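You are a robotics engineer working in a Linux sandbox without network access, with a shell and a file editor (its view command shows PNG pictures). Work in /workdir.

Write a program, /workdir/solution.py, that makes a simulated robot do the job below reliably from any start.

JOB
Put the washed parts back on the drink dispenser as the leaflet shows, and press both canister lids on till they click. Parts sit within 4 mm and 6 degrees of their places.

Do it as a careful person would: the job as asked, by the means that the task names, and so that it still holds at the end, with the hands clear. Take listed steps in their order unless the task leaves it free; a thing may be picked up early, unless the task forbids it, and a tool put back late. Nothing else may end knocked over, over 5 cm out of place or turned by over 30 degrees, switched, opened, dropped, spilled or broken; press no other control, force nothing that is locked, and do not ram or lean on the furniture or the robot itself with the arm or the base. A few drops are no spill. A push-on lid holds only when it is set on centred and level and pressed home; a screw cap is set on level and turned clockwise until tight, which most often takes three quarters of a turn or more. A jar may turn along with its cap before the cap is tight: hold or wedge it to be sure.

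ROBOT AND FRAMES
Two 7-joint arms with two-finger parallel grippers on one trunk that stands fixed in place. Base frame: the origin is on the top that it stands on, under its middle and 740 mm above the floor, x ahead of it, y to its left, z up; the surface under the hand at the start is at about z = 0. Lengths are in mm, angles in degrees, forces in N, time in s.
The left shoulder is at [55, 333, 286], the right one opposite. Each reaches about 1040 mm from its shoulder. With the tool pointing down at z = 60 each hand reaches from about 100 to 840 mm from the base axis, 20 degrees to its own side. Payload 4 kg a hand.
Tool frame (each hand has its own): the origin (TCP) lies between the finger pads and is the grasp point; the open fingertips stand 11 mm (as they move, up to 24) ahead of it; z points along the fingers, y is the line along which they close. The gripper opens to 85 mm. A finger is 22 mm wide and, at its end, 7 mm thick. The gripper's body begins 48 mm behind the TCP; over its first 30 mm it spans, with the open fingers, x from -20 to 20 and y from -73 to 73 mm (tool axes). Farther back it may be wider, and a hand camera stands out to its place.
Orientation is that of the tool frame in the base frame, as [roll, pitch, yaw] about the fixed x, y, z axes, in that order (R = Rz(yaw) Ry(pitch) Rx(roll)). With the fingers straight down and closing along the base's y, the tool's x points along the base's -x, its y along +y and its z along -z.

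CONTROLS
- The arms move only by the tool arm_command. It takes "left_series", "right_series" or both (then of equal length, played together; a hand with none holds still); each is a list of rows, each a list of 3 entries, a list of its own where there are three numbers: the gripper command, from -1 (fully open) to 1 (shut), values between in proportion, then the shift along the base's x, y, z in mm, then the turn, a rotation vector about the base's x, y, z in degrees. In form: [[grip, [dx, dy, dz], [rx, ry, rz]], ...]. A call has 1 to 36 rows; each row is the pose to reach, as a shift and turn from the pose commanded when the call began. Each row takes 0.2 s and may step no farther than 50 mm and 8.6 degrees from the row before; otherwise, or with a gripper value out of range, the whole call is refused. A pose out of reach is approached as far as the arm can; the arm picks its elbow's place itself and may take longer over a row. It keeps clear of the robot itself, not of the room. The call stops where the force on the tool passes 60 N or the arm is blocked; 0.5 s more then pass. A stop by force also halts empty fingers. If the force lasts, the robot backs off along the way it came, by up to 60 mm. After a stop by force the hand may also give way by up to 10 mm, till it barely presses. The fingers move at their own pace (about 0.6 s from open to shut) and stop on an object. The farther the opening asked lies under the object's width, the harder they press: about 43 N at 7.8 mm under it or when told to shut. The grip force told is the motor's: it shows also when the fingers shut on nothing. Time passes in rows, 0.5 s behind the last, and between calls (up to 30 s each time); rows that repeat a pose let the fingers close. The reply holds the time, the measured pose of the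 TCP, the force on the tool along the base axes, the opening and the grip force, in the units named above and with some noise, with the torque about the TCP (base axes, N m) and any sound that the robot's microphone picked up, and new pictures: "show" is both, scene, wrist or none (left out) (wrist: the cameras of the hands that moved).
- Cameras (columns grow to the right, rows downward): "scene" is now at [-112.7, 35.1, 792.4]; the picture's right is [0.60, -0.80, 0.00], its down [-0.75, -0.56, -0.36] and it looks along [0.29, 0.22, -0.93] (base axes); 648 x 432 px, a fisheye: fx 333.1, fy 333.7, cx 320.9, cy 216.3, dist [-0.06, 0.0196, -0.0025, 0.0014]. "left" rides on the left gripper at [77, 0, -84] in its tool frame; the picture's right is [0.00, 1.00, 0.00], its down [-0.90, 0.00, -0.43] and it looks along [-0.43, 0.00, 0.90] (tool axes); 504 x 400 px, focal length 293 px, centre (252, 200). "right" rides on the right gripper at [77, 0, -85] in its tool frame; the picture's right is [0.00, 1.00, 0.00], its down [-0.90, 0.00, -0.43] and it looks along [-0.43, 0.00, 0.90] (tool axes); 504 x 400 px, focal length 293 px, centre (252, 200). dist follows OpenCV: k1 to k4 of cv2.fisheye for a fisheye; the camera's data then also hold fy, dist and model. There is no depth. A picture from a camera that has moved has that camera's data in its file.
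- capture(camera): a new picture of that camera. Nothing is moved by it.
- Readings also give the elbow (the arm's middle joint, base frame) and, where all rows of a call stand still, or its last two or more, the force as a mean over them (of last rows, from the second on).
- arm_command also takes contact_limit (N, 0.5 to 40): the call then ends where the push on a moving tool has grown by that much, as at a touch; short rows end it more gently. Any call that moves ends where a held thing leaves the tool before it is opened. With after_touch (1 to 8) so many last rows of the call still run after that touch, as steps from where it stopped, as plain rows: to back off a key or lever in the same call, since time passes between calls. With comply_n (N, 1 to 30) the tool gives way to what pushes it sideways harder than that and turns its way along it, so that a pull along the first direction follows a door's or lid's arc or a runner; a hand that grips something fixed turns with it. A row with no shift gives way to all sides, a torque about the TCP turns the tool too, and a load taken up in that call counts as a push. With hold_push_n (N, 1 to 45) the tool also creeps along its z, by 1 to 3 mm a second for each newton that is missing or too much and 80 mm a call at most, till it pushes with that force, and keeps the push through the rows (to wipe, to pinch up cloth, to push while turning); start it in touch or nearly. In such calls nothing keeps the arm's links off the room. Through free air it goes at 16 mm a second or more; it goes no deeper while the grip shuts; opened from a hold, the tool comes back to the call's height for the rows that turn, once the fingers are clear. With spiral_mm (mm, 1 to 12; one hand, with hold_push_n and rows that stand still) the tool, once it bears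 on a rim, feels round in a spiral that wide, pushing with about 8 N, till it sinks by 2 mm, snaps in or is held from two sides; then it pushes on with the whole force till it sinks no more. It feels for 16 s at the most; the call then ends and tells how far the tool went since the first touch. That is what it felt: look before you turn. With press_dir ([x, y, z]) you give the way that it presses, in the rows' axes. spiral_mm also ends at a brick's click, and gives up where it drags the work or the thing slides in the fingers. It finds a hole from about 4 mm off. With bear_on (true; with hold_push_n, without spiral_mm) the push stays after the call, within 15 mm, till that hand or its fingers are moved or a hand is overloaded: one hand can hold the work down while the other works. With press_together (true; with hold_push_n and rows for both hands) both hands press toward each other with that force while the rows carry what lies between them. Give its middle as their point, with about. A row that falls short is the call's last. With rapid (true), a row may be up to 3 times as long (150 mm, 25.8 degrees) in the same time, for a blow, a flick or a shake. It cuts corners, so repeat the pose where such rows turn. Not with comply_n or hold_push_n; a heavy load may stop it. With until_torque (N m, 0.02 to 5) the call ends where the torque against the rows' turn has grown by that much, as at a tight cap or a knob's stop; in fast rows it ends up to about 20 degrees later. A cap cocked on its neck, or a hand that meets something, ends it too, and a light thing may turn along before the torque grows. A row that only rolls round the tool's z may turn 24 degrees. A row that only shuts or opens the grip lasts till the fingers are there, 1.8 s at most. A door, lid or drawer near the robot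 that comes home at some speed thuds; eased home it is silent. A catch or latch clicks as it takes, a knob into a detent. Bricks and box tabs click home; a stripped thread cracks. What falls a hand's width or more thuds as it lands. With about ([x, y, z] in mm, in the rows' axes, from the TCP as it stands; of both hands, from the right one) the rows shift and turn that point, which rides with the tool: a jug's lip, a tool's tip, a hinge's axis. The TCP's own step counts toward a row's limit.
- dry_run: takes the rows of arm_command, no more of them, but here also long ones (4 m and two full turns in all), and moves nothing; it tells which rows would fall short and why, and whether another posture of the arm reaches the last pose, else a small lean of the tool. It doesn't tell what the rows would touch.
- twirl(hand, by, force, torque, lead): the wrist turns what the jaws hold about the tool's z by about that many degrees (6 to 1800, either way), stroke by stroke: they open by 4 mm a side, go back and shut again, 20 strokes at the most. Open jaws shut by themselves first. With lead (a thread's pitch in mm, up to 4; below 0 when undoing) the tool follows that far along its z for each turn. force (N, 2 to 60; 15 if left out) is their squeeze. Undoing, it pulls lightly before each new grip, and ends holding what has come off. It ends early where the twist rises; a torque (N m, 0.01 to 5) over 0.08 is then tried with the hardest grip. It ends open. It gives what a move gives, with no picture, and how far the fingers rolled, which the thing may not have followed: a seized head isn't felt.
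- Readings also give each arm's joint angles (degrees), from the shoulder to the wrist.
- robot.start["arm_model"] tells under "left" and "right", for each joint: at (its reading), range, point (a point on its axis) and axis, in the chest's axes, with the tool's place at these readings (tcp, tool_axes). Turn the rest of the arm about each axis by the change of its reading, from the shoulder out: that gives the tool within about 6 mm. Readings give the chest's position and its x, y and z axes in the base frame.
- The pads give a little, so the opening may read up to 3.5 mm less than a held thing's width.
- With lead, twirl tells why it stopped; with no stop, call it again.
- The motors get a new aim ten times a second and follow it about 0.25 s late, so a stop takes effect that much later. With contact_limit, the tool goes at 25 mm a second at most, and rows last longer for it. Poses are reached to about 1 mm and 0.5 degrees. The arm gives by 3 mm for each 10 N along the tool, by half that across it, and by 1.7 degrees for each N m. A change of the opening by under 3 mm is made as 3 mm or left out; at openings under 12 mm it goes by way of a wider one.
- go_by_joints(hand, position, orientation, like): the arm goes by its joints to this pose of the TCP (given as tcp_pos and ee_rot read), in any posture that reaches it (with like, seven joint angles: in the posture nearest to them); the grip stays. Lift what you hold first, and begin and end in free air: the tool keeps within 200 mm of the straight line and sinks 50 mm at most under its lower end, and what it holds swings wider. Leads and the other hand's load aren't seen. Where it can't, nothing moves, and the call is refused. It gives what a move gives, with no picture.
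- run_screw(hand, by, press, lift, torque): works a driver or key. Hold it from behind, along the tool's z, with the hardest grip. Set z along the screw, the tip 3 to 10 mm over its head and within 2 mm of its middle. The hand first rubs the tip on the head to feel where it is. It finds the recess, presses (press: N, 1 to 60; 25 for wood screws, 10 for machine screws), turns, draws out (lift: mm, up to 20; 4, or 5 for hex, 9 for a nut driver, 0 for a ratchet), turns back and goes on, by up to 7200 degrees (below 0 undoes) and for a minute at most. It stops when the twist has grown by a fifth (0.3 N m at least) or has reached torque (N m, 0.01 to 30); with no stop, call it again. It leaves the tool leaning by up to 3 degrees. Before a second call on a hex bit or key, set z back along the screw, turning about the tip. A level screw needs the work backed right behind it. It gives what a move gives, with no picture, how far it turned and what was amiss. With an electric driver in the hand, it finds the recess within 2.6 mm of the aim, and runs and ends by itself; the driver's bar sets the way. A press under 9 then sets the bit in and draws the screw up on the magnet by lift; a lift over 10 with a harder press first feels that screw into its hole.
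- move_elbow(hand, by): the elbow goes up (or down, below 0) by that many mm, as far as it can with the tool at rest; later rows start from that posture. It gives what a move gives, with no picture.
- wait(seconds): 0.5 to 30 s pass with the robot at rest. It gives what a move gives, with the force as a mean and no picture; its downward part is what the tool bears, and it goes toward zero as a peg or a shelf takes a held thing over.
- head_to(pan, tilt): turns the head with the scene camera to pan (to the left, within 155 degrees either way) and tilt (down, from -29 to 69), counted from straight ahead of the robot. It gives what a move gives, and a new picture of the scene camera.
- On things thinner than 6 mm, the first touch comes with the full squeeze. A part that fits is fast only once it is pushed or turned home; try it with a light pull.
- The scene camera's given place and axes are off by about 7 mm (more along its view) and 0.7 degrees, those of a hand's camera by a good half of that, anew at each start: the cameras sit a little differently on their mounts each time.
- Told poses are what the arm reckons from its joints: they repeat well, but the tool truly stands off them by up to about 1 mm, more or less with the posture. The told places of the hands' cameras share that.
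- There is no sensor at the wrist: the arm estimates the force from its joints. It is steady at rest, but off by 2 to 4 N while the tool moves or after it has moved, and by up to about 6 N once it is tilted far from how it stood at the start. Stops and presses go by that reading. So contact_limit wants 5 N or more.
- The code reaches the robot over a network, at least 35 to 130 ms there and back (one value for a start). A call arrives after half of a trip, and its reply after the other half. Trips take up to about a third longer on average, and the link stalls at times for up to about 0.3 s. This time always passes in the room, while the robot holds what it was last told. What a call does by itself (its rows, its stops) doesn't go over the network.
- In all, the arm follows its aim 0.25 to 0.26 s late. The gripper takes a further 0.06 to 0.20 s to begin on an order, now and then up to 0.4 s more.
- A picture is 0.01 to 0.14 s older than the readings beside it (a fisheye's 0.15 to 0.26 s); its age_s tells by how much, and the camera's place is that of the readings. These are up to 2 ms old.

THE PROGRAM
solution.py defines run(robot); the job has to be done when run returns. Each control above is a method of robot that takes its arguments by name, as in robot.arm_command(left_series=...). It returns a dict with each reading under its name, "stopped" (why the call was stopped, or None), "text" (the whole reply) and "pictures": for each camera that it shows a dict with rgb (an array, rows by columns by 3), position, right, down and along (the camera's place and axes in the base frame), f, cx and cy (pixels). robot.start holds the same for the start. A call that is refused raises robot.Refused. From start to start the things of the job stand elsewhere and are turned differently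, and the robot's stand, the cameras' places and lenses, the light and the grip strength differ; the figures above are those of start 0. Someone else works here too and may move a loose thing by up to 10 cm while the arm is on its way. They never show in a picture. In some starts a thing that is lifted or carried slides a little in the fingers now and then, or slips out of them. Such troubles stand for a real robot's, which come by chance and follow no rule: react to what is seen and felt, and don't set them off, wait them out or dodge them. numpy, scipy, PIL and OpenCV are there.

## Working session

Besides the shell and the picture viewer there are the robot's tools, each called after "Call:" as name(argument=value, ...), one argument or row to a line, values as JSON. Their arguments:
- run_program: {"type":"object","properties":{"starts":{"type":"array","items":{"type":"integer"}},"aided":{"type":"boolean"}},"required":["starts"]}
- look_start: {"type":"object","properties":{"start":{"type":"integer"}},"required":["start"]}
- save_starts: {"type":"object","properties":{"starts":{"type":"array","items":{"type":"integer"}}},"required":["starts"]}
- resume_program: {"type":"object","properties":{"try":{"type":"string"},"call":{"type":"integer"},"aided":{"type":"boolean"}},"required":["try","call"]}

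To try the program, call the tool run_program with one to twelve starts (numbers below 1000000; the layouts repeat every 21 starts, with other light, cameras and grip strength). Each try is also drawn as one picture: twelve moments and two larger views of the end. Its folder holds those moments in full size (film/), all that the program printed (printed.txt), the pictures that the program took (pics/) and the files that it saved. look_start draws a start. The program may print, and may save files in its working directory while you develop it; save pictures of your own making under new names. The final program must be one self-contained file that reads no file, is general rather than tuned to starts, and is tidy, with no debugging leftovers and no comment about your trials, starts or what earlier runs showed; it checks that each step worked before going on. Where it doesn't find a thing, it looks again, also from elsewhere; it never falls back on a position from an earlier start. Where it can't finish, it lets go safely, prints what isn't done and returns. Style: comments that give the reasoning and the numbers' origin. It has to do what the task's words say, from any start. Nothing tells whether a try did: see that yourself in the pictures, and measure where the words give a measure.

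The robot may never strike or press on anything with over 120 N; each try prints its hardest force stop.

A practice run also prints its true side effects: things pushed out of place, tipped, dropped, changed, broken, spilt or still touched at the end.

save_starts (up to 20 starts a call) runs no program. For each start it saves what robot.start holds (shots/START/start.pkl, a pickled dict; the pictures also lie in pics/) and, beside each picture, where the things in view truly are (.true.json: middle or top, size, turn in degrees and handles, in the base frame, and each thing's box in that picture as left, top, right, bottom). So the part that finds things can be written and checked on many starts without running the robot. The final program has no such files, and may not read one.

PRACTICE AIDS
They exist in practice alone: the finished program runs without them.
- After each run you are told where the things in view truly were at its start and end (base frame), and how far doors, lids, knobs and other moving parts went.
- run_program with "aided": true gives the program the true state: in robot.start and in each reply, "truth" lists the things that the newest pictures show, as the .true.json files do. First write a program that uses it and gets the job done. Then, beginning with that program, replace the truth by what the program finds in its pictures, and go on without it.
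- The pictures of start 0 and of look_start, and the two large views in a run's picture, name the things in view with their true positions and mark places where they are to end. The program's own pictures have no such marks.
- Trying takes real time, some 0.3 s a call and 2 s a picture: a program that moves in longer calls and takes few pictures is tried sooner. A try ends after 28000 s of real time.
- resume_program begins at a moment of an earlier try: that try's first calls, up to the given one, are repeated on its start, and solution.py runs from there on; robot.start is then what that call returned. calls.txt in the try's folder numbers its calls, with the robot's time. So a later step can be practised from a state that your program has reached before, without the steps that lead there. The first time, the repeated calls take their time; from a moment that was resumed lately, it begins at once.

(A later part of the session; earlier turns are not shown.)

Call:
run_program(
  starts=[194,195,196,197,198,199,200,201,202,203,204,205],
  aided=false,
)

```text
start 194: the program ran to its end; ended at 636 s after 363 calls; force stops 0; side effects: none; picture: runs/064_start194/film.png
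truly, at the start (base frame, mm): drip pan middle [298.0, -50.0, 12.0], turned 0.0 degrees; cup grid middle [186.0, 75.0, 11.0], turned -9.0 degrees; bowl bridge middle [325.0, 190.0, 13.0], turned -1.0 degrees; mixing funnel middle [68.0, 753.0, 23.0], turned 140.0 degrees; steam hood middle [199.0, 733.0, 10.0], turned 98.0 degrees; cocoa canister middle [321.0, 522.0, 45.0], turned 91.0 degrees; powder rotor middle [395.0, 606.0, 37.0], turned -152.0 degrees; mixing funnel middle [510.0, 597.0, 23.0], turned -165.0 degrees; steam hood middle [292.0, 831.0, 10.0], turned -33.0 degrees; malt canister middle [233.0, 614.0, 45.0], turned -95.0 degrees; powder rotor middle [393.0, 711.0, 37.0], turned 171.0 degrees; canister lid middle [464.0, 63.0, 10.0], turned -125.0 degrees; canister lid middle [245.0, -184.0, 10.0], turned -132.0 degrees; drink dispenser middle [320.0, 350.0, 87.0], turned -90.0 degrees; leaflet middle [687.0, 69.0, 133.0], turned -96.0 degrees
truly, at the end (base frame, mm): drip pan middle [268.0, 349.0, 24.0], turned -90.0 degrees; cup grid middle [269.0, 349.0, 38.0], turned 90.0 degrees; bowl bridge middle [287.0, 350.0, 138.0], turned 90.0 degrees; mixing funnel middle [287.0, 306.0, 136.0], turned 64.0 degrees; steam hood middle [286.0, 396.0, 161.0], turned 23.0 degrees; cocoa canister middle [348.0, 394.0, 210.0], turned -90.0 degrees; mixing funnel middle [287.0, 396.0, 136.0], turned -165.0 degrees; steam hood middle [287.0, 305.0, 161.0], turned -168.0 degrees; malt canister middle [349.0, 304.0, 210.0], turned -90.0 degrees; canister lid middle [376.0, 304.0, 258.0], turned -90.0 degrees; canister lid middle [375.0, 394.0, 258.0], turned -90.0 degrees; drink dispenser middle [320.0, 350.0, 87.0], turned -90.0 degrees; leaflet middle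 [687.0, 69.0, 133.0], turned -96.0 degrees
the drip pan is not where it was
the drip pan is not where it was
All parts are in place.

start 195: the program ran to its end; ended at 587 s after 337 calls; force stops 0; side effects: none; picture: runs/064_start195/film.png
truly, at the start (base frame, mm): drip pan middle [182.0, -30.0, 12.0], turned 8.0 degrees; cup grid middle [141.0, 139.0, 11.0], turned -138.0 degrees; bowl bridge middle [439.0, 23.0, 13.0], turned -85.0 degrees; mixing funnel middle [546.0, 670.0, 23.0], turned -69.0 degrees; steam hood middle [292.0, 683.0, 10.0], turned -44.0 degrees; cocoa canister middle [381.0, 554.0, 45.0], turned -80.0 degrees; powder rotor middle [550.0, 852.0, 37.0], turned -128.0 degrees; mixing funnel middle [280.0, 867.0, 23.0], turned 123.0 degrees; steam hood middle [232.0, 554.0, 10.0], turned 161.0 degrees; malt canister middle [127.0, 802.0, 45.0], turned -96.0 degrees; powder rotor middle [437.0, 743.0, 37.0], turned 80.0 degrees; canister lid middle [366.0, -174.0, 10.0], turned 113.0 degrees; canister lid middle [78.0, -208.0, 10.0], turned 86.0 degrees; leaflet middle [649.0, 12.0, 133.0], turned -98.0 degrees; drink dispenser middle [320.0, 350.0, 87.0], turned -90.0 degrees
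truly, at the end (base frame, mm): drip pan middle [271.0, 351.0, 24.0], turned -90.0 degrees; cup grid middle [272.0, 351.0, 38.0], turned -91.0 degrees; bowl bridge middle [288.0, 350.0, 138.0], turned -90.0 degrees; mixing funnel middle [288.0, 395.0, 136.0], turned -69.0 degrees; steam hood middle [289.0, 396.0, 161.0], turned -88.0 degrees; cocoa canister middle [349.0, 395.0, 210.0], turned -90.0 degrees; mixing funnel middle [288.0, 305.0, 136.0], turned 78.0 degrees; steam hood middle [288.0, 305.0, 161.0], turned 86.0 degrees; malt canister middle [350.0, 305.0, 210.0], turned -90.0 degrees; canister lid middle [376.0, 396.0, 258.0], turned 90.0 degrees; canister lid middle [377.0, 305.0, 258.0], turned 90.0 degrees; drink dispenser middle [320.0, 350.0, 87.0], turned -90.0 degrees; leaflet middle [649.0, 12.0, 133.0], turned -98.0 degrees
All parts are in place.

start 196: the program ran to its end; ended at 667 s after 374 calls; force stops 0; side effects: none; picture: runs/064_start196/film.png
truly, at the start (base frame, mm): drip pan middle [214.0, 173.0, 12.0], turned -6.0 degrees; cup grid middle [228.0, 319.0, 11.0], turned -3.0 degrees; bowl bridge middle [224.0, 430.0, 13.0], turned 172.0 degrees; mixing funnel middle [503.0, 861.0, 23.0], turned -43.0 degrees; cocoa canister middle [233.0, 941.0, 45.0], turned 153.0 degrees; powder rotor middle [236.0, 1082.0, 37.0], turned 56.0 degrees; mixing funnel middle [52.0, 832.0, 23.0], turned -100.0 degrees; malt canister middle [461.0, 612.0, 45.0], turned 3.0 degrees; powder rotor middle [101.0, 1031.0, 37.0], turned -128.0 degrees; canister lid middle [412.0, 166.0, 10.0], turned -91.0 degrees; canister lid middle [153.0, 31.0, 10.0], turned -100.0 degrees; drink dispenser middle [270.0, 600.0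, 87.0], turned -90.0 degrees; tiffin lid middle [315.0, -48.0, 10.0], turned -90.0 degrees; medium tiffin tin middle [213.0, -145.0, 24.0], turned -90.0 degrees; tiffin handle middle [308.0, -215.0, 21.0], turned -90.0 degrees; leaflet middle [654.0, 349.0, 133.0], turned -90.0 degrees
truly, at the end (base frame, mm): drip pan middle [219.0, 600.0, 24.0], turned 90.0 degrees; cup grid middle [220.0, 601.0, 38.0], turned -90.0 degrees; bowl bridge middle [237.0, 600.0, 138.0], turned 90.0 degrees; mixing funnel middle [237.0, 556.0, 136.0], turned -20.0 degrees; steam hood middle [237.0, 556.0, 161.0], turned 69.0 degrees; cocoa canister middle [297.0, 646.0, 210.0], turned -90.0 degrees; mixing funnel middle [237.0, 646.0, 136.0], turned -114.0 degrees; steam hood middle [237.0, 646.0, 161.0], turned -46.0 degrees; malt canister middle [298.0, 555.0, 210.0], turned -90.0 degrees; canister lid middle [325.0, 555.0, 258.0], turned 90.0 degrees; canister lid middle [324.0, 646.0, 258.0], turned 91.0 degrees; drink dispenser middle [270.0, 600.0, 87.0], turned -90.0 degrees; leaflet middle [654.0, 349.0, 133.0], turned -90.0 degrees
All parts are in place.

start 197: the program ran to its end; ended at 709 s after 377 calls; force stops 0; side effects: none; picture: runs/064_start197/film.png
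truly, at the start (base frame, mm): drip pan middle [298.0, 250.0, 12.0], turned 0.0 degrees; cup grid middle [360.0, 383.0, 11.0], turned -6.0 degrees; bowl bridge middle [324.0, 492.0, 13.0], turned 1.0 degrees; steam hood middle [107.0, 896.0, 10.0], turned 173.0 degrees; cocoa canister middle [573.0, 916.0, 45.0], turned 57.0 degrees; powder rotor middle [275.0, 829.0, 37.0], turned 104.0 degrees; mixing funnel middle [285.0, 1037.0, 23.0], turned -146.0 degrees; steam hood middle [379.0, 1170.0, 10.0], turned 64.0 degrees; malt canister middle [343.0, 911.0, 45.0], turned -83.0 degrees; powder rotor middle [84.0, 744.0, 37.0], turned -108.0 degrees; canister lid middle [456.0, 208.0, 10.0], turned -147.0 degrees; canister lid middle [231.0, 111.0, 10.0], turned 143.0 degrees; tiffin lid middle [365.0, 2.0, 10.0], turned -90.0 degrees; tiffin handle middle [358.0, -165.0, 21.0], turned -90.0 degrees; medium tiffin tin middle [263.0, -95.0, 24.0], turned -90.0 degrees; leaflet middle [649.0, 302.0, 133.0], turned -92.0 degrees
truly, at the end (base frame, mm): drip pan middle [269.0, 651.0, 24.0], turned -90.0 degrees; cup grid middle [271.0, 651.0, 38.0], turned -90.0 degrees; bowl bridge middle [288.0, 650.0, 138.0], turned -90.0 degrees; mixing funnel middle [288.0, 695.0, 136.0], turned -56.0 degrees; steam hood middle [288.0, 695.0, 161.0], turned 143.0 degrees; cocoa canister middle [348.0, 695.0, 210.0], turned -90.0 degrees; mixing funnel middle [288.0, 605.0, 136.0], turned -146.0 degrees; steam hood middle [287.0, 606.0, 161.0], turned 154.0 degrees; malt canister middle [349.0, 605.0, 210.0], turned -90.0 degrees; canister lid middle [375.0, 695.0, 258.0], turned 90.0 degrees; canister lid middle [376.0, 605.0, 258.0], turned -90.0 degrees; drink dispenser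 middle [320.0, 650.0, 87.0], turned -90.0 degrees; leaflet middle [649.0, 302.0, 133.0], turned -92.0 degrees; tiffin lid middle [365.0, 2.0, 10.0], turned -90.0 degrees; tiffin handle middle [358.0, -165.0, 21.0], turned -90.0 degrees; medium tiffin tin middle [263.0, -95.0, 24.0], turned -90.0 degrees
All parts are in place.

start 198: the program ran to its end; ended at 724 s after 383 calls; force stops 0; side effects: none; picture: runs/064_start198/film.png
truly, at the start (base frame, mm): drip pan middle [258.0, -70.0, 12.0], turned 14.0 degrees; cup grid middle [232.0, 71.0, 11.0], turned 1.0 degrees; bowl bridge middle [343.0, 193.0, 13.0], turned -2.0 degrees; mixing funnel middle [310.0, 744.0, 23.0], turned 163.0 degrees; steam hood middle [495.0, 546.0, 10.0], turned 155.0 degrees; cocoa canister middle [263.0, 512.0, 45.0], turned -95.0 degrees; mixing funnel middle [85.0, 609.0, 23.0], turned -123.0 degrees; steam hood middle [202.0, 787.0, 10.0], turned 132.0 degrees; malt canister middle [289.0, 605.0, 45.0], turned -98.0 degrees; powder rotor middle [582.0, 568.0, 37.0], turned 62.0 degrees; canister lid middle [436.0, -39.0, 10.0], turned -87.0 degrees; canister lid middle [422.0, -146.0, 10.0], turned 82.0 degrees; drink dispenser middle [320.0, 350.0, 87.0], turned -90.0 degrees
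truly, at the end (base frame, mm): drip pan middle [269.0, 351.0, 24.0], turned -90.0 degrees; cup grid middle [271.0, 350.0, 38.0], turned 90.0 degrees; bowl bridge middle [287.0, 351.0, 138.0], turned 90.0 degrees; mixing funnel middle [288.0, 396.0, 136.0], turned 132.0 degrees; steam hood middle [288.0, 396.0, 161.0], turned 140.0 degrees; cocoa canister middle [349.0, 396.0, 210.0], turned -90.0 degrees; mixing funnel middle [288.0, 306.0, 136.0], turned -69.0 degrees; steam hood middle [288.0, 306.0, 161.0], turned -48.0 degrees; malt canister middle [350.0, 304.0, 210.0], turned -90.0 degrees; canister lid middle [376.0, 396.0, 258.0], turned -91.0 degrees; canister lid middle [376.0, 304.0, 258.0], turned 90.0 degrees; drink dispenser middle [320.0, 350.0, 87.0], turned -90.0 degrees; leaflet middle [630.0, -10.0, 133.0], turned -85.0 degrees
the mixing funnel slipped out
the malt canister slipped out
the canister lid slipped out
All parts are in place.

start 199: the program ran to its end; ended at 623 s after 354 calls; force stops 0; side effects: none; picture: runs/064_start199/film.png
truly, at the start (base frame, mm): drip pan middle [298.0, -150.0, 12.0], turned 0.0 degrees; cup grid middle [296.0, -22.0, 11.0], turned -2.0 degrees; bowl bridge middle [402.0, 90.0, 13.0], turned 2.0 degrees; mixing funnel middle [157.0, 705.0, 23.0], turned 65.0 degrees; steam hood middle [563.0, 366.0, 10.0], turned 99.0 degrees; cocoa canister middle [258.0, 415.0, 45.0], turned -91.0 degrees; powder rotor middle [517.0, 587.0, 37.0], turned 113.0 degrees; mixing funnel middle [304.0, 763.0, 23.0], turned 89.0 degrees; steam hood middle [170.0, 510.0, 10.0], turned -162.0 degrees; malt canister middle [294.0, 572.0, 45.0], turned 155.0 degrees; powder rotor middle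 [397.0, 708.0, 37.0], turned -177.0 degrees; canister lid middle [462.0, -15.0, 10.0], turned 57.0 degrees; canister lid middle [118.0, -147.0, 10.0], turned -106.0 degrees; drink dispenser middle [320.0, 250.0, 87.0], turned -90.0 degrees; leaflet middle [662.0, -71.0, 133.0], turned -89.0 degrees
truly, at the end (base frame, mm): drip pan middle [269.0, 251.0, 24.0], turned 90.0 degrees; cup grid middle [268.0, 251.0, 38.0], turned 90.0 degrees; bowl bridge middle [287.0, 250.0, 138.0], turned -90.0 degrees; mixing funnel middle [287.0, 295.0, 136.0], turned -10.0 degrees; steam hood middle [287.0, 295.0, 161.0], turned 84.0 degrees; cocoa canister middle [349.0, 294.0, 210.0], turned -90.0 degrees; mixing funnel middle [287.0, 205.0, 136.0], turned -14.0 degrees; steam hood middle [287.0, 204.0, 161.0], turned -163.0 degrees; malt canister middle [349.0, 204.0, 210.0], turned -90.0 degrees; canister lid middle [376.0, 204.0, 258.0], turned 90.0 degrees; canister lid middle [376.0, 294.0, 258.0], turned 91.0 degrees; drink dispenser middle [320.0, 250.0, 87.0], turned -90.0 degrees; leaflet middle [662.0, -71.0, 133.0], turned -89.0 degrees; tiffin lid middle [365.0, -398.0, 10.0], turned -90.0 degrees
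the mixing funnel is not where it was
the mixing funnel is not where it was
All parts are in place.

start 200: the program ran to its end; ended at 769 s after 417 calls; force stops 0; side effects: none; picture: runs/064_start200/film.png
truly, at the start (base frame, mm): drip pan middle [235.0, 219.0, 12.0], turned -11.0 degrees; cup grid middle [227.0, 372.0, 11.0], turned 1.0 degrees; bowl bridge middle [345.0, 481.0, 13.0], turned -174.0 degrees; mixing funnel middle [598.0, 874.0, 23.0], turned -43.0 degrees; steam hood middle [107.0, 848.0, 10.0], turned -26.0 degrees; cocoa canister middle [306.0, 819.0, 45.0], turned -82.0 degrees; powder rotor middle [517.0, 770.0, 37.0], turned -78.0 degrees; mixing funnel middle [257.0, 1020.0, 23.0], turned 64.0 degrees; steam hood middle [355.0, 1203.0, 10.0], turned -46.0 degrees; malt canister middle [88.0, 651.0, 45.0], turned -92.0 degrees; powder rotor middle [461.0, 1110.0, 37.0], turned 91.0 degrees; canister lid middle [131.0, 81.0, 10.0], turned 22.0 degrees; canister lid middle [438.0, 318.0, 10.0], turned -26.0 degrees; tiffin lid middle [365.0, 2.0, 10.0], turned -90.0 degrees; drink dispenser middle [320.0, 650.0, 87.0], turned -90.0 degrees; medium tiffin tin middle [263.0, -95.0, 24.0], turned -90.0 degrees
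truly, at the end (base frame, mm): drip pan middle [270.0, 650.0, 24.0], turned 90.0 degrees; cup grid middle [270.0, 651.0, 38.0], turned 90.0 degrees; bowl bridge middle [287.0, 650.0, 138.0], turned 90.0 degrees; mixing funnel middle [287.0, 605.0, 136.0], turned 47.0 degrees; steam hood middle [287.0, 696.0, 161.0], turned -25.0 degrees; cocoa canister middle [350.0, 696.0, 210.0], turned -90.0 degrees; mixing funnel middle [288.0, 695.0, 136.0], turned 19.0 degrees; steam hood middle [287.0, 605.0, 161.0], turned 40.0 degrees; malt canister middle [349.0, 606.0, 210.0], turned -90.0 degrees; canister lid middle [377.0, 696.0, 258.0], turned -90.0 degrees; canister lid middle [376.0, 606.0, 258.0], turned 90.0 degrees; drink dispenser middle [320.0, 650.0, 87.0], turned -90.0 degrees; tiffin lid middle [365.0, 2.0, 10.0], turned -90.0 degrees; leaflet middle [632.0, 265.0, 133.0], turned -84.0 degrees; tiffin handle middle [358.0, -165.0, 21.0], turned -90.0 degrees; medium tiffin tin middle [263.0, -95.0, 24.0], turned -90.0 degrees
the canister lid slipped out
the canister lid slipped out
All parts are in place.

start 201: the program ran to its end; ended at 586 s after 331 calls; force stops 0; side effects: none; picture: runs/064_start201/film.png
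truly, at the start (base frame, mm): drip pan middle [208.0, 137.0, 12.0], turned 60.0 degrees; cup grid middle [131.0, -70.0, 11.0], turned -77.0 degrees; bowl bridge middle [285.0, 296.0, 13.0], turned 2.0 degrees; mixing funnel middle [524.0, 783.0, 23.0], turned -24.0 degrees; steam hood middle [72.0, 661.0, 10.0], turned -80.0 degrees; cocoa canister middle [242.0, 665.0, 45.0], turned -92.0 degrees; powder rotor middle [318.0, 853.0, 37.0], turned -163.0 degrees; mixing funnel middle [491.0, 636.0, 23.0], turned -57.0 degrees; steam hood middle [277.0, 937.0, 10.0], turned 30.0 degrees; malt canister middle [236.0, 758.0, 45.0], turned -78.0 degrees; powder rotor middle [425.0, 746.0, 37.0], turned -88.0 degrees; canister lid middle [399.0, -10.0, 10.0], turned 26.0 degrees; canister lid middle [426.0, 146.0, 10.0], turned -105.0 degrees; leaflet middle [603.0, 149.0, 133.0], turned -92.0 degrees; tiffin lid middle [315.0, -148.0, 10.0], turned -90.0 degrees
truly, at the end (base frame, mm): cup grid middle [220.0, 502.0, 38.0], turned 90.0 degrees; bowl bridge middle [237.0, 500.0, 138.0], turned 90.0 degrees; mixing funnel middle [237.0, 455.0, 136.0], turned -54.0 degrees; steam hood middle [238.0, 456.0, 161.0], turned -140.0 degrees; cocoa canister middle [299.0, 545.0, 210.0], turned -90.0 degrees; mixing funnel middle [237.0, 546.0, 136.0], turned -26.0 degrees; steam hood middle [237.0, 546.0, 161.0], turned 0.0 degrees; malt canister middle [298.0, 454.0, 210.0], turned -90.0 degrees; canister lid middle [326.0, 545.0, 258.0], turned 90.0 degrees; canister lid middle [325.0, 455.0, 259.0], turned -90.0 degrees; drink dispenser middle [270.0, 500.0, 87.0], turned -90.0 degrees; leaflet middle [603.0, 149.0, 133.0], turned -92.0 degrees; tiffin lid middle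 [315.0, -148.0, 10.0], turned -90.0 degrees; tiffin handle middle [308.0, -315.0, 21.0], turned -90.0 degrees
All parts are in place.

start 202: the program ran to its end; ended at 644 s after 350 calls; force stops 0; side effects: none; picture: runs/064_start202/film.png
truly, at the start (base frame, mm): drip pan middle [217.0, -55.0, 12.0], turned -2.0 degrees; cup grid middle [232.0, 67.0, 11.0], turned 4.0 degrees; bowl bridge middle [295.0, 172.0, 13.0], turned -3.0 degrees; mixing funnel middle [270.0, 816.0, 23.0], turned 86.0 degrees; steam hood middle [21.0, 540.0, 10.0], turned 158.0 degrees; cocoa canister middle [284.0, 545.0, 45.0], turned -94.0 degrees; powder rotor middle [516.0, 427.0, 37.0], turned -175.0 degrees; mixing funnel middle [367.0, 786.0, 23.0], turned -174.0 degrees; steam hood middle [56.0, 757.0, 10.0], turned -179.0 degrees; malt canister middle [456.0, 715.0, 45.0], turned -171.0 degrees; powder rotor middle [314.0, 682.0, 37.0], turned -74.0 degrees; canister lid middle [354.0, -168.0, 10.0], turned -7.0 degrees; canister lid middle [197.0, -231.0, 10.0], turned -150.0 degrees; leaflet middle [591.0, 50.0, 133.0], turned -103.0 degrees; drink dispenser middle [270.0, 350.0, 87.0], turned -90.0 degrees
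truly, at the end (base frame, mm): drip pan middle [219.0, 349.0, 24.0], turned 90.0 degrees; cup grid middle [220.0, 351.0, 38.0], turned 90.0 degrees; bowl bridge middle [237.0, 350.0, 138.0], turned 90.0 degrees; mixing funnel middle [238.0, 395.0, 136.0], turned 56.0 degrees; steam hood middle [238.0, 304.0, 161.0], turned 53.0 degrees; cocoa canister middle [299.0, 394.0, 210.0], turned -90.0 degrees; mixing funnel middle [237.0, 304.0, 136.0], turned 95.0 degrees; steam hood middle [238.0, 395.0, 161.0], turned 106.0 degrees; malt canister middle [299.0, 305.0, 210.0], turned -90.0 degrees; canister lid middle [326.0, 394.0, 258.0], turned -90.0 degrees; canister lid middle [326.0, 305.0, 258.0], turned -90.0 degrees; drink dispenser middle [270.0, 350.0, 87.0], turned -90.0 degrees; leaflet middle [591.0, 50.0, 133.0], turned -103.0 degrees; leaflet middle [562.0, -700.0, 133.0], turned -90.0 degrees
the drip pan slipped out over its seat
the cup grid is not where it was
All parts are in place.

start 203: the program ran to its end; ended at 638 s after 366 calls; force stops 0; side effects: none; picture: runs/064_start203/film.png
truly, at the start (base frame, mm): drip pan middle [198.0, -130.0, 12.0], turned -92.0 degrees; cup grid middle [249.0, 61.0, 11.0], turned 11.0 degrees; bowl bridge middle [315.0, 182.0, 13.0], turned 0.0 degrees; mixing funnel middle [49.0, 613.0, 23.0], turned 33.0 degrees; steam hood middle [398.0, 574.0, 10.0], turned 14.0 degrees; cocoa canister middle [589.0, 511.0, 45.0], turned 92.0 degrees; powder rotor middle [248.0, 788.0, 37.0], turned -30.0 degrees; mixing funnel middle [367.0, 779.0, 23.0], turned -63.0 degrees; steam hood middle [307.0, 911.0, 10.0], turned 7.0 degrees; malt canister middle [189.0, 588.0, 45.0], turned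 -69.0 degrees; powder rotor middle [520.0, 645.0, 37.0], turned 114.0 degrees; canister lid middle [459.0, 50.0, 10.0], turned 114.0 degrees; canister lid middle [468.0, -121.0, 10.0], turned -55.0 degrees
truly, at the end (base frame, mm): drip pan middle [269.0, 351.0, 24.0], turned 90.0 degrees; cup grid middle [268.0, 352.0, 38.0], turned 90.0 degrees; bowl bridge middle [287.0, 350.0, 138.0], turned 90.0 degrees; mixing funnel middle [288.0, 305.0, 136.0], turned -117.0 degrees; steam hood middle [288.0, 395.0, 161.0], turned 29.0 degrees; cocoa canister middle [349.0, 395.0, 210.0], turned -90.0 degrees; mixing funnel middle [288.0, 396.0, 136.0], turned -77.0 degrees; steam hood middle [289.0, 305.0, 161.0], turned 53.0 degrees; malt canister middle [347.0, 304.0, 210.0], turned -90.0 degrees; canister lid middle [374.0, 304.0, 258.0], turned 90.0 degrees; canister lid middle [376.0, 395.0, 258.0], turned -90.0 degrees; drink dispenser middle [320.0, 350.0, 87.0], turned -90.0 degrees; leaflet middle [674.0, 42.0, 133.0], turned -83.0 degrees
All parts are in place.

start 204: the program ran to its end; ended at 781 s after 423 calls; force stops 0; side effects: none; picture: runs/064_start204/film.png
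truly, at the start (base frame, mm): drip pan middle [447.0, 86.0, 12.0], turned -92.0 degrees; cup grid middle [293.0, 178.0, 11.0], turned 0.0 degrees; bowl bridge middle [342.0, 285.0, 13.0], turned 4.0 degrees; mixing funnel middle [172.0, 624.0, 23.0], turned -4.0 degrees; steam hood middle [140.0, 480.0, 10.0], turned -133.0 degrees; cocoa canister middle [511.0, 714.0, 45.0], turned -87.0 degrees; powder rotor middle [111.0, 809.0, 37.0], turned -144.0 degrees; mixing funnel middle [457.0, 974.0, 23.0], turned 19.0 degrees; steam hood middle [285.0, 984.0, 10.0], turned -9.0 degrees; malt canister middle [317.0, 736.0, 45.0], turned -128.0 degrees; powder rotor middle [407.0, 613.0, 37.0], turned 138.0 degrees; canister lid middle [163.0, 97.0, 10.0], turned 7.0 degrees; canister lid middle [425.0, -88.0, 10.0], turned -100.0 degrees; leaflet middle [641.0, 67.0, 133.0], turned -97.0 degrees; tiffin lid middle [365.0, -198.0, 10.0], turned -90.0 degrees
truly, at the end (base frame, mm): drip pan middle [270.0, 450.0, 24.0], turned -90.0 degrees; cup grid middle [271.0, 450.0, 38.0], turned 90.0 degrees; bowl bridge middle [287.0, 451.0, 138.0], turned -90.0 degrees; mixing funnel middle [288.0, 496.0, 136.0], turned -84.0 degrees; steam hood middle [288.0, 406.0, 161.0], turned -178.0 degrees; cocoa canister middle [348.0, 496.0, 210.0], turned -90.0 degrees; mixing funnel middle [288.0, 406.0, 136.0], turned 79.0 degrees; steam hood middle [288.0, 496.0, 161.0], turned -58.0 degrees; malt canister middle [348.0, 406.0, 210.0], turned -90.0 degrees; canister lid middle [375.0, 406.0, 258.0], turned -90.0 degrees; canister lid middle [375.0, 495.0, 258.0], turned 90.0 degrees; drink dispenser middle [320.0, 450.0, 87.0], turned -90.0 degrees; leaflet middle [641.0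, 67.0, 133.0], turned -97.0 degrees; tiffin lid middle [365.0, -198.0, 10.0], turned -90.0 degrees; tiffin handle middle [358.0, -365.0, 21.0], turned -90.0 degrees
the cup grid could not be set down
the steam hood slipped out
All parts are in place.

start 205: the program ran to its end; ended at 653 s after 369 calls; force stops 0; side effects: none; picture: runs/064_start205/film.png
truly, at the start (base frame, mm): drip pan middle [220.0, 222.0, 12.0], turned -11.0 degrees; cup grid middle [271.0, 376.0, 11.0], turned 5.0 degrees; bowl bridge middle [296.0, 490.0, 13.0], turned 3.0 degrees; mixing funnel middle [88.0, 761.0, 23.0], turned 148.0 degrees; steam hood middle [409.0, 1078.0, 10.0], turned -10.0 degrees; cocoa canister middle [479.0, 890.0, 45.0], turned -106.0 degrees; powder rotor middle [166.0, 931.0, 37.0], turned 37.0 degrees; mixing funnel middle [605.0, 888.0, 23.0], turned 27.0 degrees; steam hood middle [317.0, 1081.0, 10.0], turned 6.0 degrees; malt canister middle [306.0, 884.0, 45.0], turned -91.0 degrees; canister lid middle [456.0, 184.0, 10.0], turned 146.0 degrees; canister lid middle [151.0, 61.0, 10.0], turned 24.0 degrees; tiffin lid middle [365.0, 2.0, 10.0], turned -90.0 degrees; medium tiffin tin middle [263.0, -95.0, 24.0], turned -90.0 degrees; tiffin handle middle [358.0, -165.0, 21.0], turned -90.0 degrees; drink dispenser middle [320.0, 650.0, 87.0], turned -90.0 degrees
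truly, at the end (base frame, mm): drip pan middle [270.0, 649.0, 24.0], turned -90.0 degrees; cup grid middle [270.0, 650.0, 38.0], turned 90.0 degrees; bowl bridge middle [287.0, 650.0, 138.0], turned 90.0 degrees; mixing funnel middle [288.0, 695.0, 136.0], turned 95.0 degrees; steam hood middle [287.0, 605.0, 161.0], turned -40.0 degrees; cocoa canister middle [347.0, 695.0, 210.0], turned -90.0 degrees; mixing funnel middle [287.0, 605.0, 136.0], turned 42.0 degrees; steam hood middle [289.0, 695.0, 161.0], turned -18.0 degrees; malt canister middle [349.0, 604.0, 210.0], turned -90.0 degrees; canister lid middle [374.0, 695.0, 258.0], turned -90.0 degrees; canister lid middle [376.0, 604.0, 258.0], turned -91.0 degrees; leaflet middle [659.0, 450.0, 133.0], turned -81.0 degrees; drink dispenser middle [320.0, 650.0, 87.0], turned -90.0 degrees; tiffin lid middle [365.0, 2.0, 10.0], turned -90.0 degrees; tiffin handle middle [358.0, -165.0, 21.0], turned -90.0 degrees; medium tiffin tin middle [263.0, -95.0, 24.0], turned -90.0 degrees
the drip pan slipped out
the bowl bridge is not where it was
the bowl bridge is not where it was
All parts are in place.
```

```bash
cd /workdir; cmp solution.py keep/final_v6.py && echo same; wc -l solution.py; cat /tmp/lastv.py; ls | head -50
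```

```text
same
1862 solution.py
import sys, glob, json, numpy as np
from PIL import Image, ImageDraw
# for a run: wrist pictures taken near the dispenser, the last ones
run, starts = sys.argv[1], sys.argv[2:]
rows=[]
for s in starts:
    fs=sorted(glob.glob(f'/workdir/runs/{run}_start{s}/pics/*_[lr]*.png'))
    pick=[fs[int(len(fs)*f)-1] for f in (0.70,0.78,0.86,1.0)]
    row=[]
    for f in pick:
        im=Image.open(f).convert('RGB').resize((378,300)); ImageDraw.Draw(im).text((4,4),s+' '+f.split('/')[-1],fill=(255,255,0)); row.append(np.array(im))
    rows.append(np.hstack(row))
Image.fromarray(np.vstack(rows)).save('/tmp/lastv.png')
__pycache__
build.sh
cal.pkl
dev.py
dims.json
edit.py
explib.py
keep
kin.py
layouts.pkl
lg.sh
meas.py
mont.py
pics
pk.py
runs
shots
sm.sh
so.sh
solution.py
src
start0
v
vis.py
```

```bash
cd /workdir; ls runs | grep '^064'; ls runs/064_start194; cat runs/064_start194/printed.txt; ls runs/064_start194/film; ls runs/064_start194/pics | wc -l
```

```text
064_start194
064_start195
064_start196
064_start197
064_start198
064_start199
064_start200
064_start201
064_start202
064_start203
064_start204
064_start205
calls.txt
film
film.png
pics
printed.txt
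solution.py
the drip pan is not where it was
the drip pan is not where it was
All parts are in place.
00_0s.png
01_48s.png
02_75s.png
03_103s.png
04_136s.png
05_174s.png
06_222s.png
07_276s.png
08_346s.png
09_430s.png
10_532s.png
11_636s.png
246
```

```bash
cd /workdir; for s in 194 195 196 197 198 199 200 201 202 203 204 205; do echo "== $s"; cat runs/064_start$s/printed.txt; done
```

```text
== 194
the drip pan is not where it was
the drip pan is not where it was
All parts are in place.
== 195
All parts are in place.
== 196
All parts are in place.
== 197
All parts are in place.
== 198
the mixing funnel slipped out
the malt canister slipped out
the canister lid slipped out
All parts are in place.
== 199
the mixing funnel is not where it was
the mixing funnel is not where it was
All parts are in place.
== 200
the canister lid slipped out
the canister lid slipped out
All parts are in place.
== 201
All parts are in place.
== 202
the drip pan slipped out over its seat
the cup grid is not where it was
All parts are in place.
== 203
All parts are in place.
== 204
the cup grid could not be set down
the steam hood slipped out
All parts are in place.
== 205
the drip pan slipped out
the bowl bridge is not where it was
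the bowl bridge is not where it was
All parts are in place.
```

```bash
cd /workdir; python3 /tmp/lastv.py 064 198 201 204; cat /tmp/seq.py; grep -n "could not be set down" -B30 -A8 solution.py | head -120
```

```text
import sys, glob, json, numpy as np
from PIL import Image, ImageDraw
d, a, b = sys.argv[1], int(sys.argv[2]), int(sys.argv[3]); stride = int(sys.argv[4]) if len(sys.argv) > 4 else 1
fs=[f for f in sorted(glob.glob(f'/workdir/runs/{d}/pics/*_[lr]*.png')) if a<=int(f.split('/')[-1][:3])<=b][::stride]
ims=[]
for f in fs:
    im=Image.open(f).convert('RGB').resize((378,300)); ImageDraw.Draw(im).text((4,4),f.split('/')[-1],fill=(255,255,0)); ims.append(np.array(im))
while len(ims)%4: ims.append(np.zeros_like(ims[0]))
Image.fromarray(np.vstack([np.hstack(ims[i:i+4]) for i in range(0,len(ims),4)])).save('/tmp/seq.png'); print(len(fs))
1627-        for count, (x, y) in enumerate(PECKS):
1628-            aside = goal()[:3, :3] @ (x, y, 0)
1629-            if count:
1630-                lifted = shifted(hand.tool, (0, 0, 4))
1631-                body.glide(hand, [lifted, shifted(aim(lifted[2, 3] - aim()[2, 3]), aside)])
1632-            body.glide(hand, [shifted(aim(-3), aside)], step=3, contact_limit=TOUCH)
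1633-            if not as_planned():
1634-                return False
1635-            # Caught at one end, a wide part lets the hand sink all the same: it rolls, and prises the jaws apart.
1636-            prised = beneath and hand.width > width + 0.25
1637-            if hand.tool[2, 3] - aim()[2, 3] < 2.5 and not prised:
1638-                return True
1639-        return False
1640-
1641-    def deliver(self, hand, way, goal, beneath=(), stages=(20,)):
1642-        """Sets the load down at a goal and lets go. If it shifts in the jaws, the way there is planned anew."""
1643-        body, kind = self.body, hand.load.kind
1644-        for _ in range(3):
1645-            body.go_to_top(hand, way)
1646-            if self.lower(hand, way, goal, beneath, stages):
1647-                thing, hand.load = Thing(kind, hand.tool @ hand.load.T), None
1648-                self.room.things.append(thing)
1649-                body.grip(hand, parting(hand.grasped)[1])
1650-                body.glide(hand, begun_at(way, hand.tool)[1:])
1651-                return thing
1652-            self.room.snags.append((hand, way.tools[0]))
1653-            body.back_out(hand, np.array(way.tools))
1654-            way = self.room.way_to(hand, goal(), stages[0])
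1655-            if way is None:
1656-                break
1657:        raise Trouble(f"the {kind.name} could not be set down")
1658-
1659-    def let_down(self, hand):
1660-        """Lowers the load till something bears it, and lets go; how it comes to rest is not known."""
1661-        body, start = self.body, hand.tool
1662-        body.glide(hand, [shifted(start, (0, 0, -start[2, 3]))], contact_limit=TOUCH)
1663-        body.lost, hand.load = Thing(hand.load.kind, hand.tool @ hand.load.T), None
1664-        body.grip(hand, parting(hand.grasped)[1])
1665-        body.glide(hand, [start])
```

View /tmp/lastv.png

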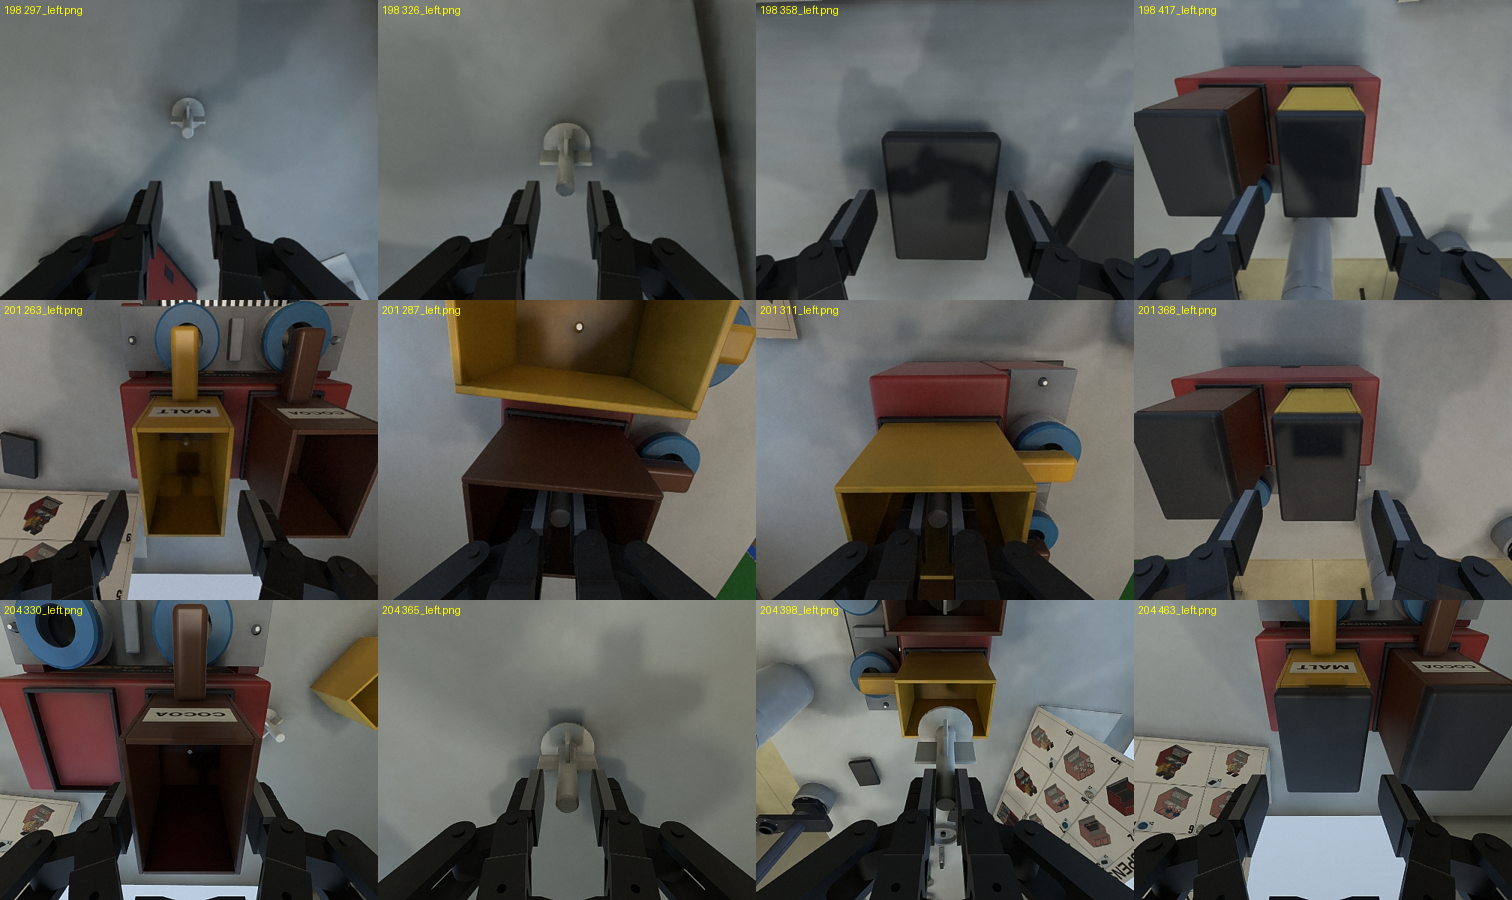

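```bash
cd /workdir; sed -n 1665,1862p solution.py
```

```text
        body.glide(hand, [start])

    def set_down(self, hand, way, place):
        """Rests the load at a place on the counter."""
        try:
            self.deliver(hand, way, lambda: place).T = place
        except Trouble:
            if not hand.load or norm((hand.tool @ hand.load.T - place)[:2, 3]) > 60:
                raise
            self.let_down(hand)  # it is over the place, but does not hang as it seems to

    def set_aside(self, hand):
        """Frees a hand by setting its load on the counter: upright if it can, else on a side, else as it hangs."""
        kind, T = hand.load.kind, hand.tool @ hand.load.T
        hanging = at(z=20) @ kind.resting(T[:3, :3])  # with room for fingertips that may reach lower than it does
        for rest in (kind.rests[0], kind.nearest_rest(T), hanging):
            for place in self.room.free_places(kind, rest, T[:3, 3]):
                way = self.room.way_to(hand, place, 30)
                if way and rest is hanging:
                    self.body.go_to_top(hand, way)
                    return self.let_down(hand)
                if way:
                    return self.set_down(hand, way, place)
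        raise Trouble(f"there is no place for the {kind.name}")

    def stopover(self, thing, goal, rest):
        """A plan that rests a part on the counter where another grasp takes it on or rights it, and that place."""
        kind, found = thing.kind, []
        self.room.things.remove(thing)
        for place in self.room.free_places(kind, rest, (thing.T[:3, 3] + goal[:3, 3]) / 2):
            first = self.plan([thing], place)
            onward = [(goal, kind.stages[0])]
            onward += [(place @ inv(rest) @ at(yaw=180) @ better, 30) for better in kind.better_rests(rest)]
            second = first and next(filter(None, (self.plan([Thing(kind, place)], *end) for end in onward)), None)
            if second:
                found.append((first.cost + second.cost, first, place))
                if len(found) == 6:
                    break
        self.room.things.append(thing)
        return min(found, key=lambda item: item[0], default=(0, None, None))[1:]

    def relay(self, thing, goal):
        """Moves a part that no single grasp brings to its goal, and turns it as far upright as one grasp can."""
        lying = thing.kind.nearest_rest(thing.T)
        for rest in (*thing.kind.better_rests(lying), lying):
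            plan, place = self.stopover(thing, goal, rest)
            if plan:
                self.take(plan)
                return self.set_down(plan.hand, plan.put, place)
        if self.room.close is TIGHT:  # it may not lie as it seemed to
            self.lose(thing)
        self.room.close = TIGHT
        raise Trouble(f"no grasp takes the {thing.kind.name} to its place")

    def preview(self, plan, things):
        """Measures what a part will go on with the empty hand, from where it will bring the part."""
        self.body.grip(plan.hand, parting(plan.grasp.width)[1])
        self.body.go_to_top(plan.hand, plan.put)
        view, planned = self.body.look(plan.hand), self.room.dispenser.T
        for _ in range(3):  # each round makes up for 5 mm or so, and the head's camera may have been off by 10
            self.register(view, things, self.room.things)
        if not near(planned, self.room.dispenser.T, 4, 2):
            raise Trouble("the dispenser does not stand quite where it seemed to")

    def fit_in(self, plan, seat, again):
        """Takes a part to its seat, which is measured on what the part rests on."""
        body, hand, kind = self.body, plan.hand, plan.thing.kind
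        beneath = [self.room.dispenser]
        beneath += [thing for thing in self.room.things if thing.kind in RESTS_ON.get(kind, ())
                    and thing.seat is not None and abs(thing.seat[0, 3] - seat[0, 3]) < 50]
        watched = beneath[:-1] if kind is GRID else beneath  # the grid hides the pan

        def goal():
            return beneath[-1].T @ inv(beneath[-1].seat) @ seat

        if (kind is PAN or again) and plan.thing.loose:  # the pan hides the dispenser
            self.preview(plan, beneath)
        self.take(plan)
        clicks = body.clicks
        try:
            thing = self.deliver(hand, plan.put, goal, [] if kind is PAN else watched, kind.stages)
        except Trouble:
            if not body.lost or norm((body.lost.T - goal())[:2, 3]) > 15:
                raise
            print(f"the {kind.name} slipped out over its seat")
            body.rise(hand)
            body.grip(hand, parting(plan.grasp.width)[1])
            thing, body.lost = Thing(kind, goal()), None
            self.room.things.append(thing)
        self.inspect(hand, thing, seat)
        if kind is LID:
            self.press(hand, thing, clicks)
        thing.seat = seat

    def levelled(self, thing, seat):
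        """The pose of a part that has sunk to its seat's height where it is, with the axes of the dispenser."""
        return at(*thing.T[:2, 3], seat[2, 3], yaw_of(thing.kind.nearest_turn(thing.T, self.room.dispenser.T)))

    def seated(self, thing, seat):
        """Whether a part has sunk into a seat; the lowest rim that it can be caught on is 6 high."""
        hull, level = thing.shape.hull, self.levelled(thing, seat)
        raised = (apply(thing.T, hull) - hull)[:, 2].max() - seat[2, 3]
        if abs(raised) > 4 or not near(self.room.dispenser.T @ seat, level, 6, 5):
            return False
        thing.T = level
        return True

    def inspect(self, hand, thing, seat):
        """Looks whether a part that was let go is there, and has sunk into its seat."""
        view, kind, things = self.body.look(hand), thing.kind, self.room.things
        thing.T = self.levelled(thing, seat)
        locate(view, thing, things, [2, 2, 0, 0, 0, 2], [(thing.T @ PERCHES, [2] * 6, 0.1)])
        settle(thing, [view], things)
        support, share = view.support(thing, things)
        if share > 0.3 and not (support > 0.85 * kind.least and view.has_colour(thing, things)):
            self.lose(thing)
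            raise Trouble(f"the {kind.name} is not in its place")
        if not self.seated(thing, seat):
            raise Trouble(f"the {kind.name} does not sit in its place")

    def press(self, hand, lid, clicks):
        """Presses the lid's middle with the shut fingertips, till more than `clicks` clicks have been heard."""
        body, gate, R = self.body, hand.tool, hand.tool[:3, :3]
        body.grip(hand, 0)
        corner = R @ [11 * -np.sign(R[2, 0]) * (abs(R[2, 0]) > 0.1), 0, fingertip(0)]  # the lowest, if it leans
        touch = pose(R, apply(lid.T, np.array([0, 0, 19]))[0] - corner)
        body.glide(hand, [shifted(touch, (0, 0, 15)), shifted(touch, (0, 0, 1))], contact_limit=TOUCH)
        for force in PRESSES:
            body.rows(hand, [hand.tool] * 12, hold_push_n=force, press_dir=[0, 0, -1])
            if body.clicks > clicks:
                break
        body.rows(hand, [shifted(hand.tool, (0, 0, z)) for z in (20, 35)])  # the arm gave by up to 14 mm
        body.glide(hand, [gate])
        if body.clicks == clicks:
            raise Trouble("the lid did not click")

    def free_hands(self):
        for hand in self.body.hands:
            self.body.rise(hand)
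            if hand.load:
                self.set_aside(hand)

    def step(self, kind, seat):
        """One step of the leaflet; tells whether it is done. After any trouble, it goes on from what is then known."""
        self.room.close = CLOSE
        for attempt in range(20):
            try:
                self.free_hands()
                if self.body.lost:
                    lost, self.body.lost = self.body.lost, None
                    found = self.scout.recover(lost, seat)
                    if found and found.kind is not LID and self.seated(found, seat):  # it fell right into place
                        found.seat = seat
                        return True
                things = [thing for thing in self.room.things if thing.kind is kind and thing.seat is None]
                if not things:
                    self.scout.survey()
                    if kind in self.scout.missing(self.room.things):
                        print(f"the {kind.name} is not to be seen")
                        return False
                    continue
                things = [thing for thing in things if not thing.loose] or things  # one that lies amiss comes first
                goal = self.room.dispenser.T @ seat
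                plan = self.plan(things, goal, kind.stages[0])
                if plan:
                    self.fit_in(plan, seat, attempt > 0)
                    return True
                self.relay(min(things, key=lambda thing: norm(thing.T[:3, 3] - goal[:3, 3])), goal)
            except (Trouble, self.body.robot.Refused) as trouble:
                print(trouble)
        return False

    def stand_back(self):
        """Ends with both hands empty and away from the dispenser."""
        body = self.body
        with suppress(Trouble, body.robot.Refused):
            self.free_hands()
        for hand in body.hands:
            with suppress(Trouble, body.robot.Refused):
                if hand.load:
                    self.let_down(hand)
                if self.room.dispenser and norm((hand.tool - self.room.dispenser.T)[:2, 3]) < 220:
                    spots = body.parking(hand, 50)
                    apart = norm((hand.arm.forward(spots)[0] - self.room.dispenser.T)[:, :2, 3], axis=1)
                    body.park(hand, spots[apart > 220])


def run(robot):
    job, steps = Job(robot), list(STEPS)
    try:
        job.scout.find_all()
        while steps and job.step(*steps[0]):
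            steps.pop(0)
    except (Trouble, robot.Refused) as trouble:
        print(trouble)
    finally:
        job.stand_back()
        print("Not done: " + ", ".join(kind.name for kind, _ in steps) if steps else "All parts are in place.")
```

```bash
cd /workdir; python3 /tmp/seq.py 064_start201 280 335; sed -n 1,3p runs/064_start201/calls.txt | cut -c1-300
```

```text
20
1 16.8 s go_by_joints
2 16.9 s capture
3 24.4 s go_by_joints
```

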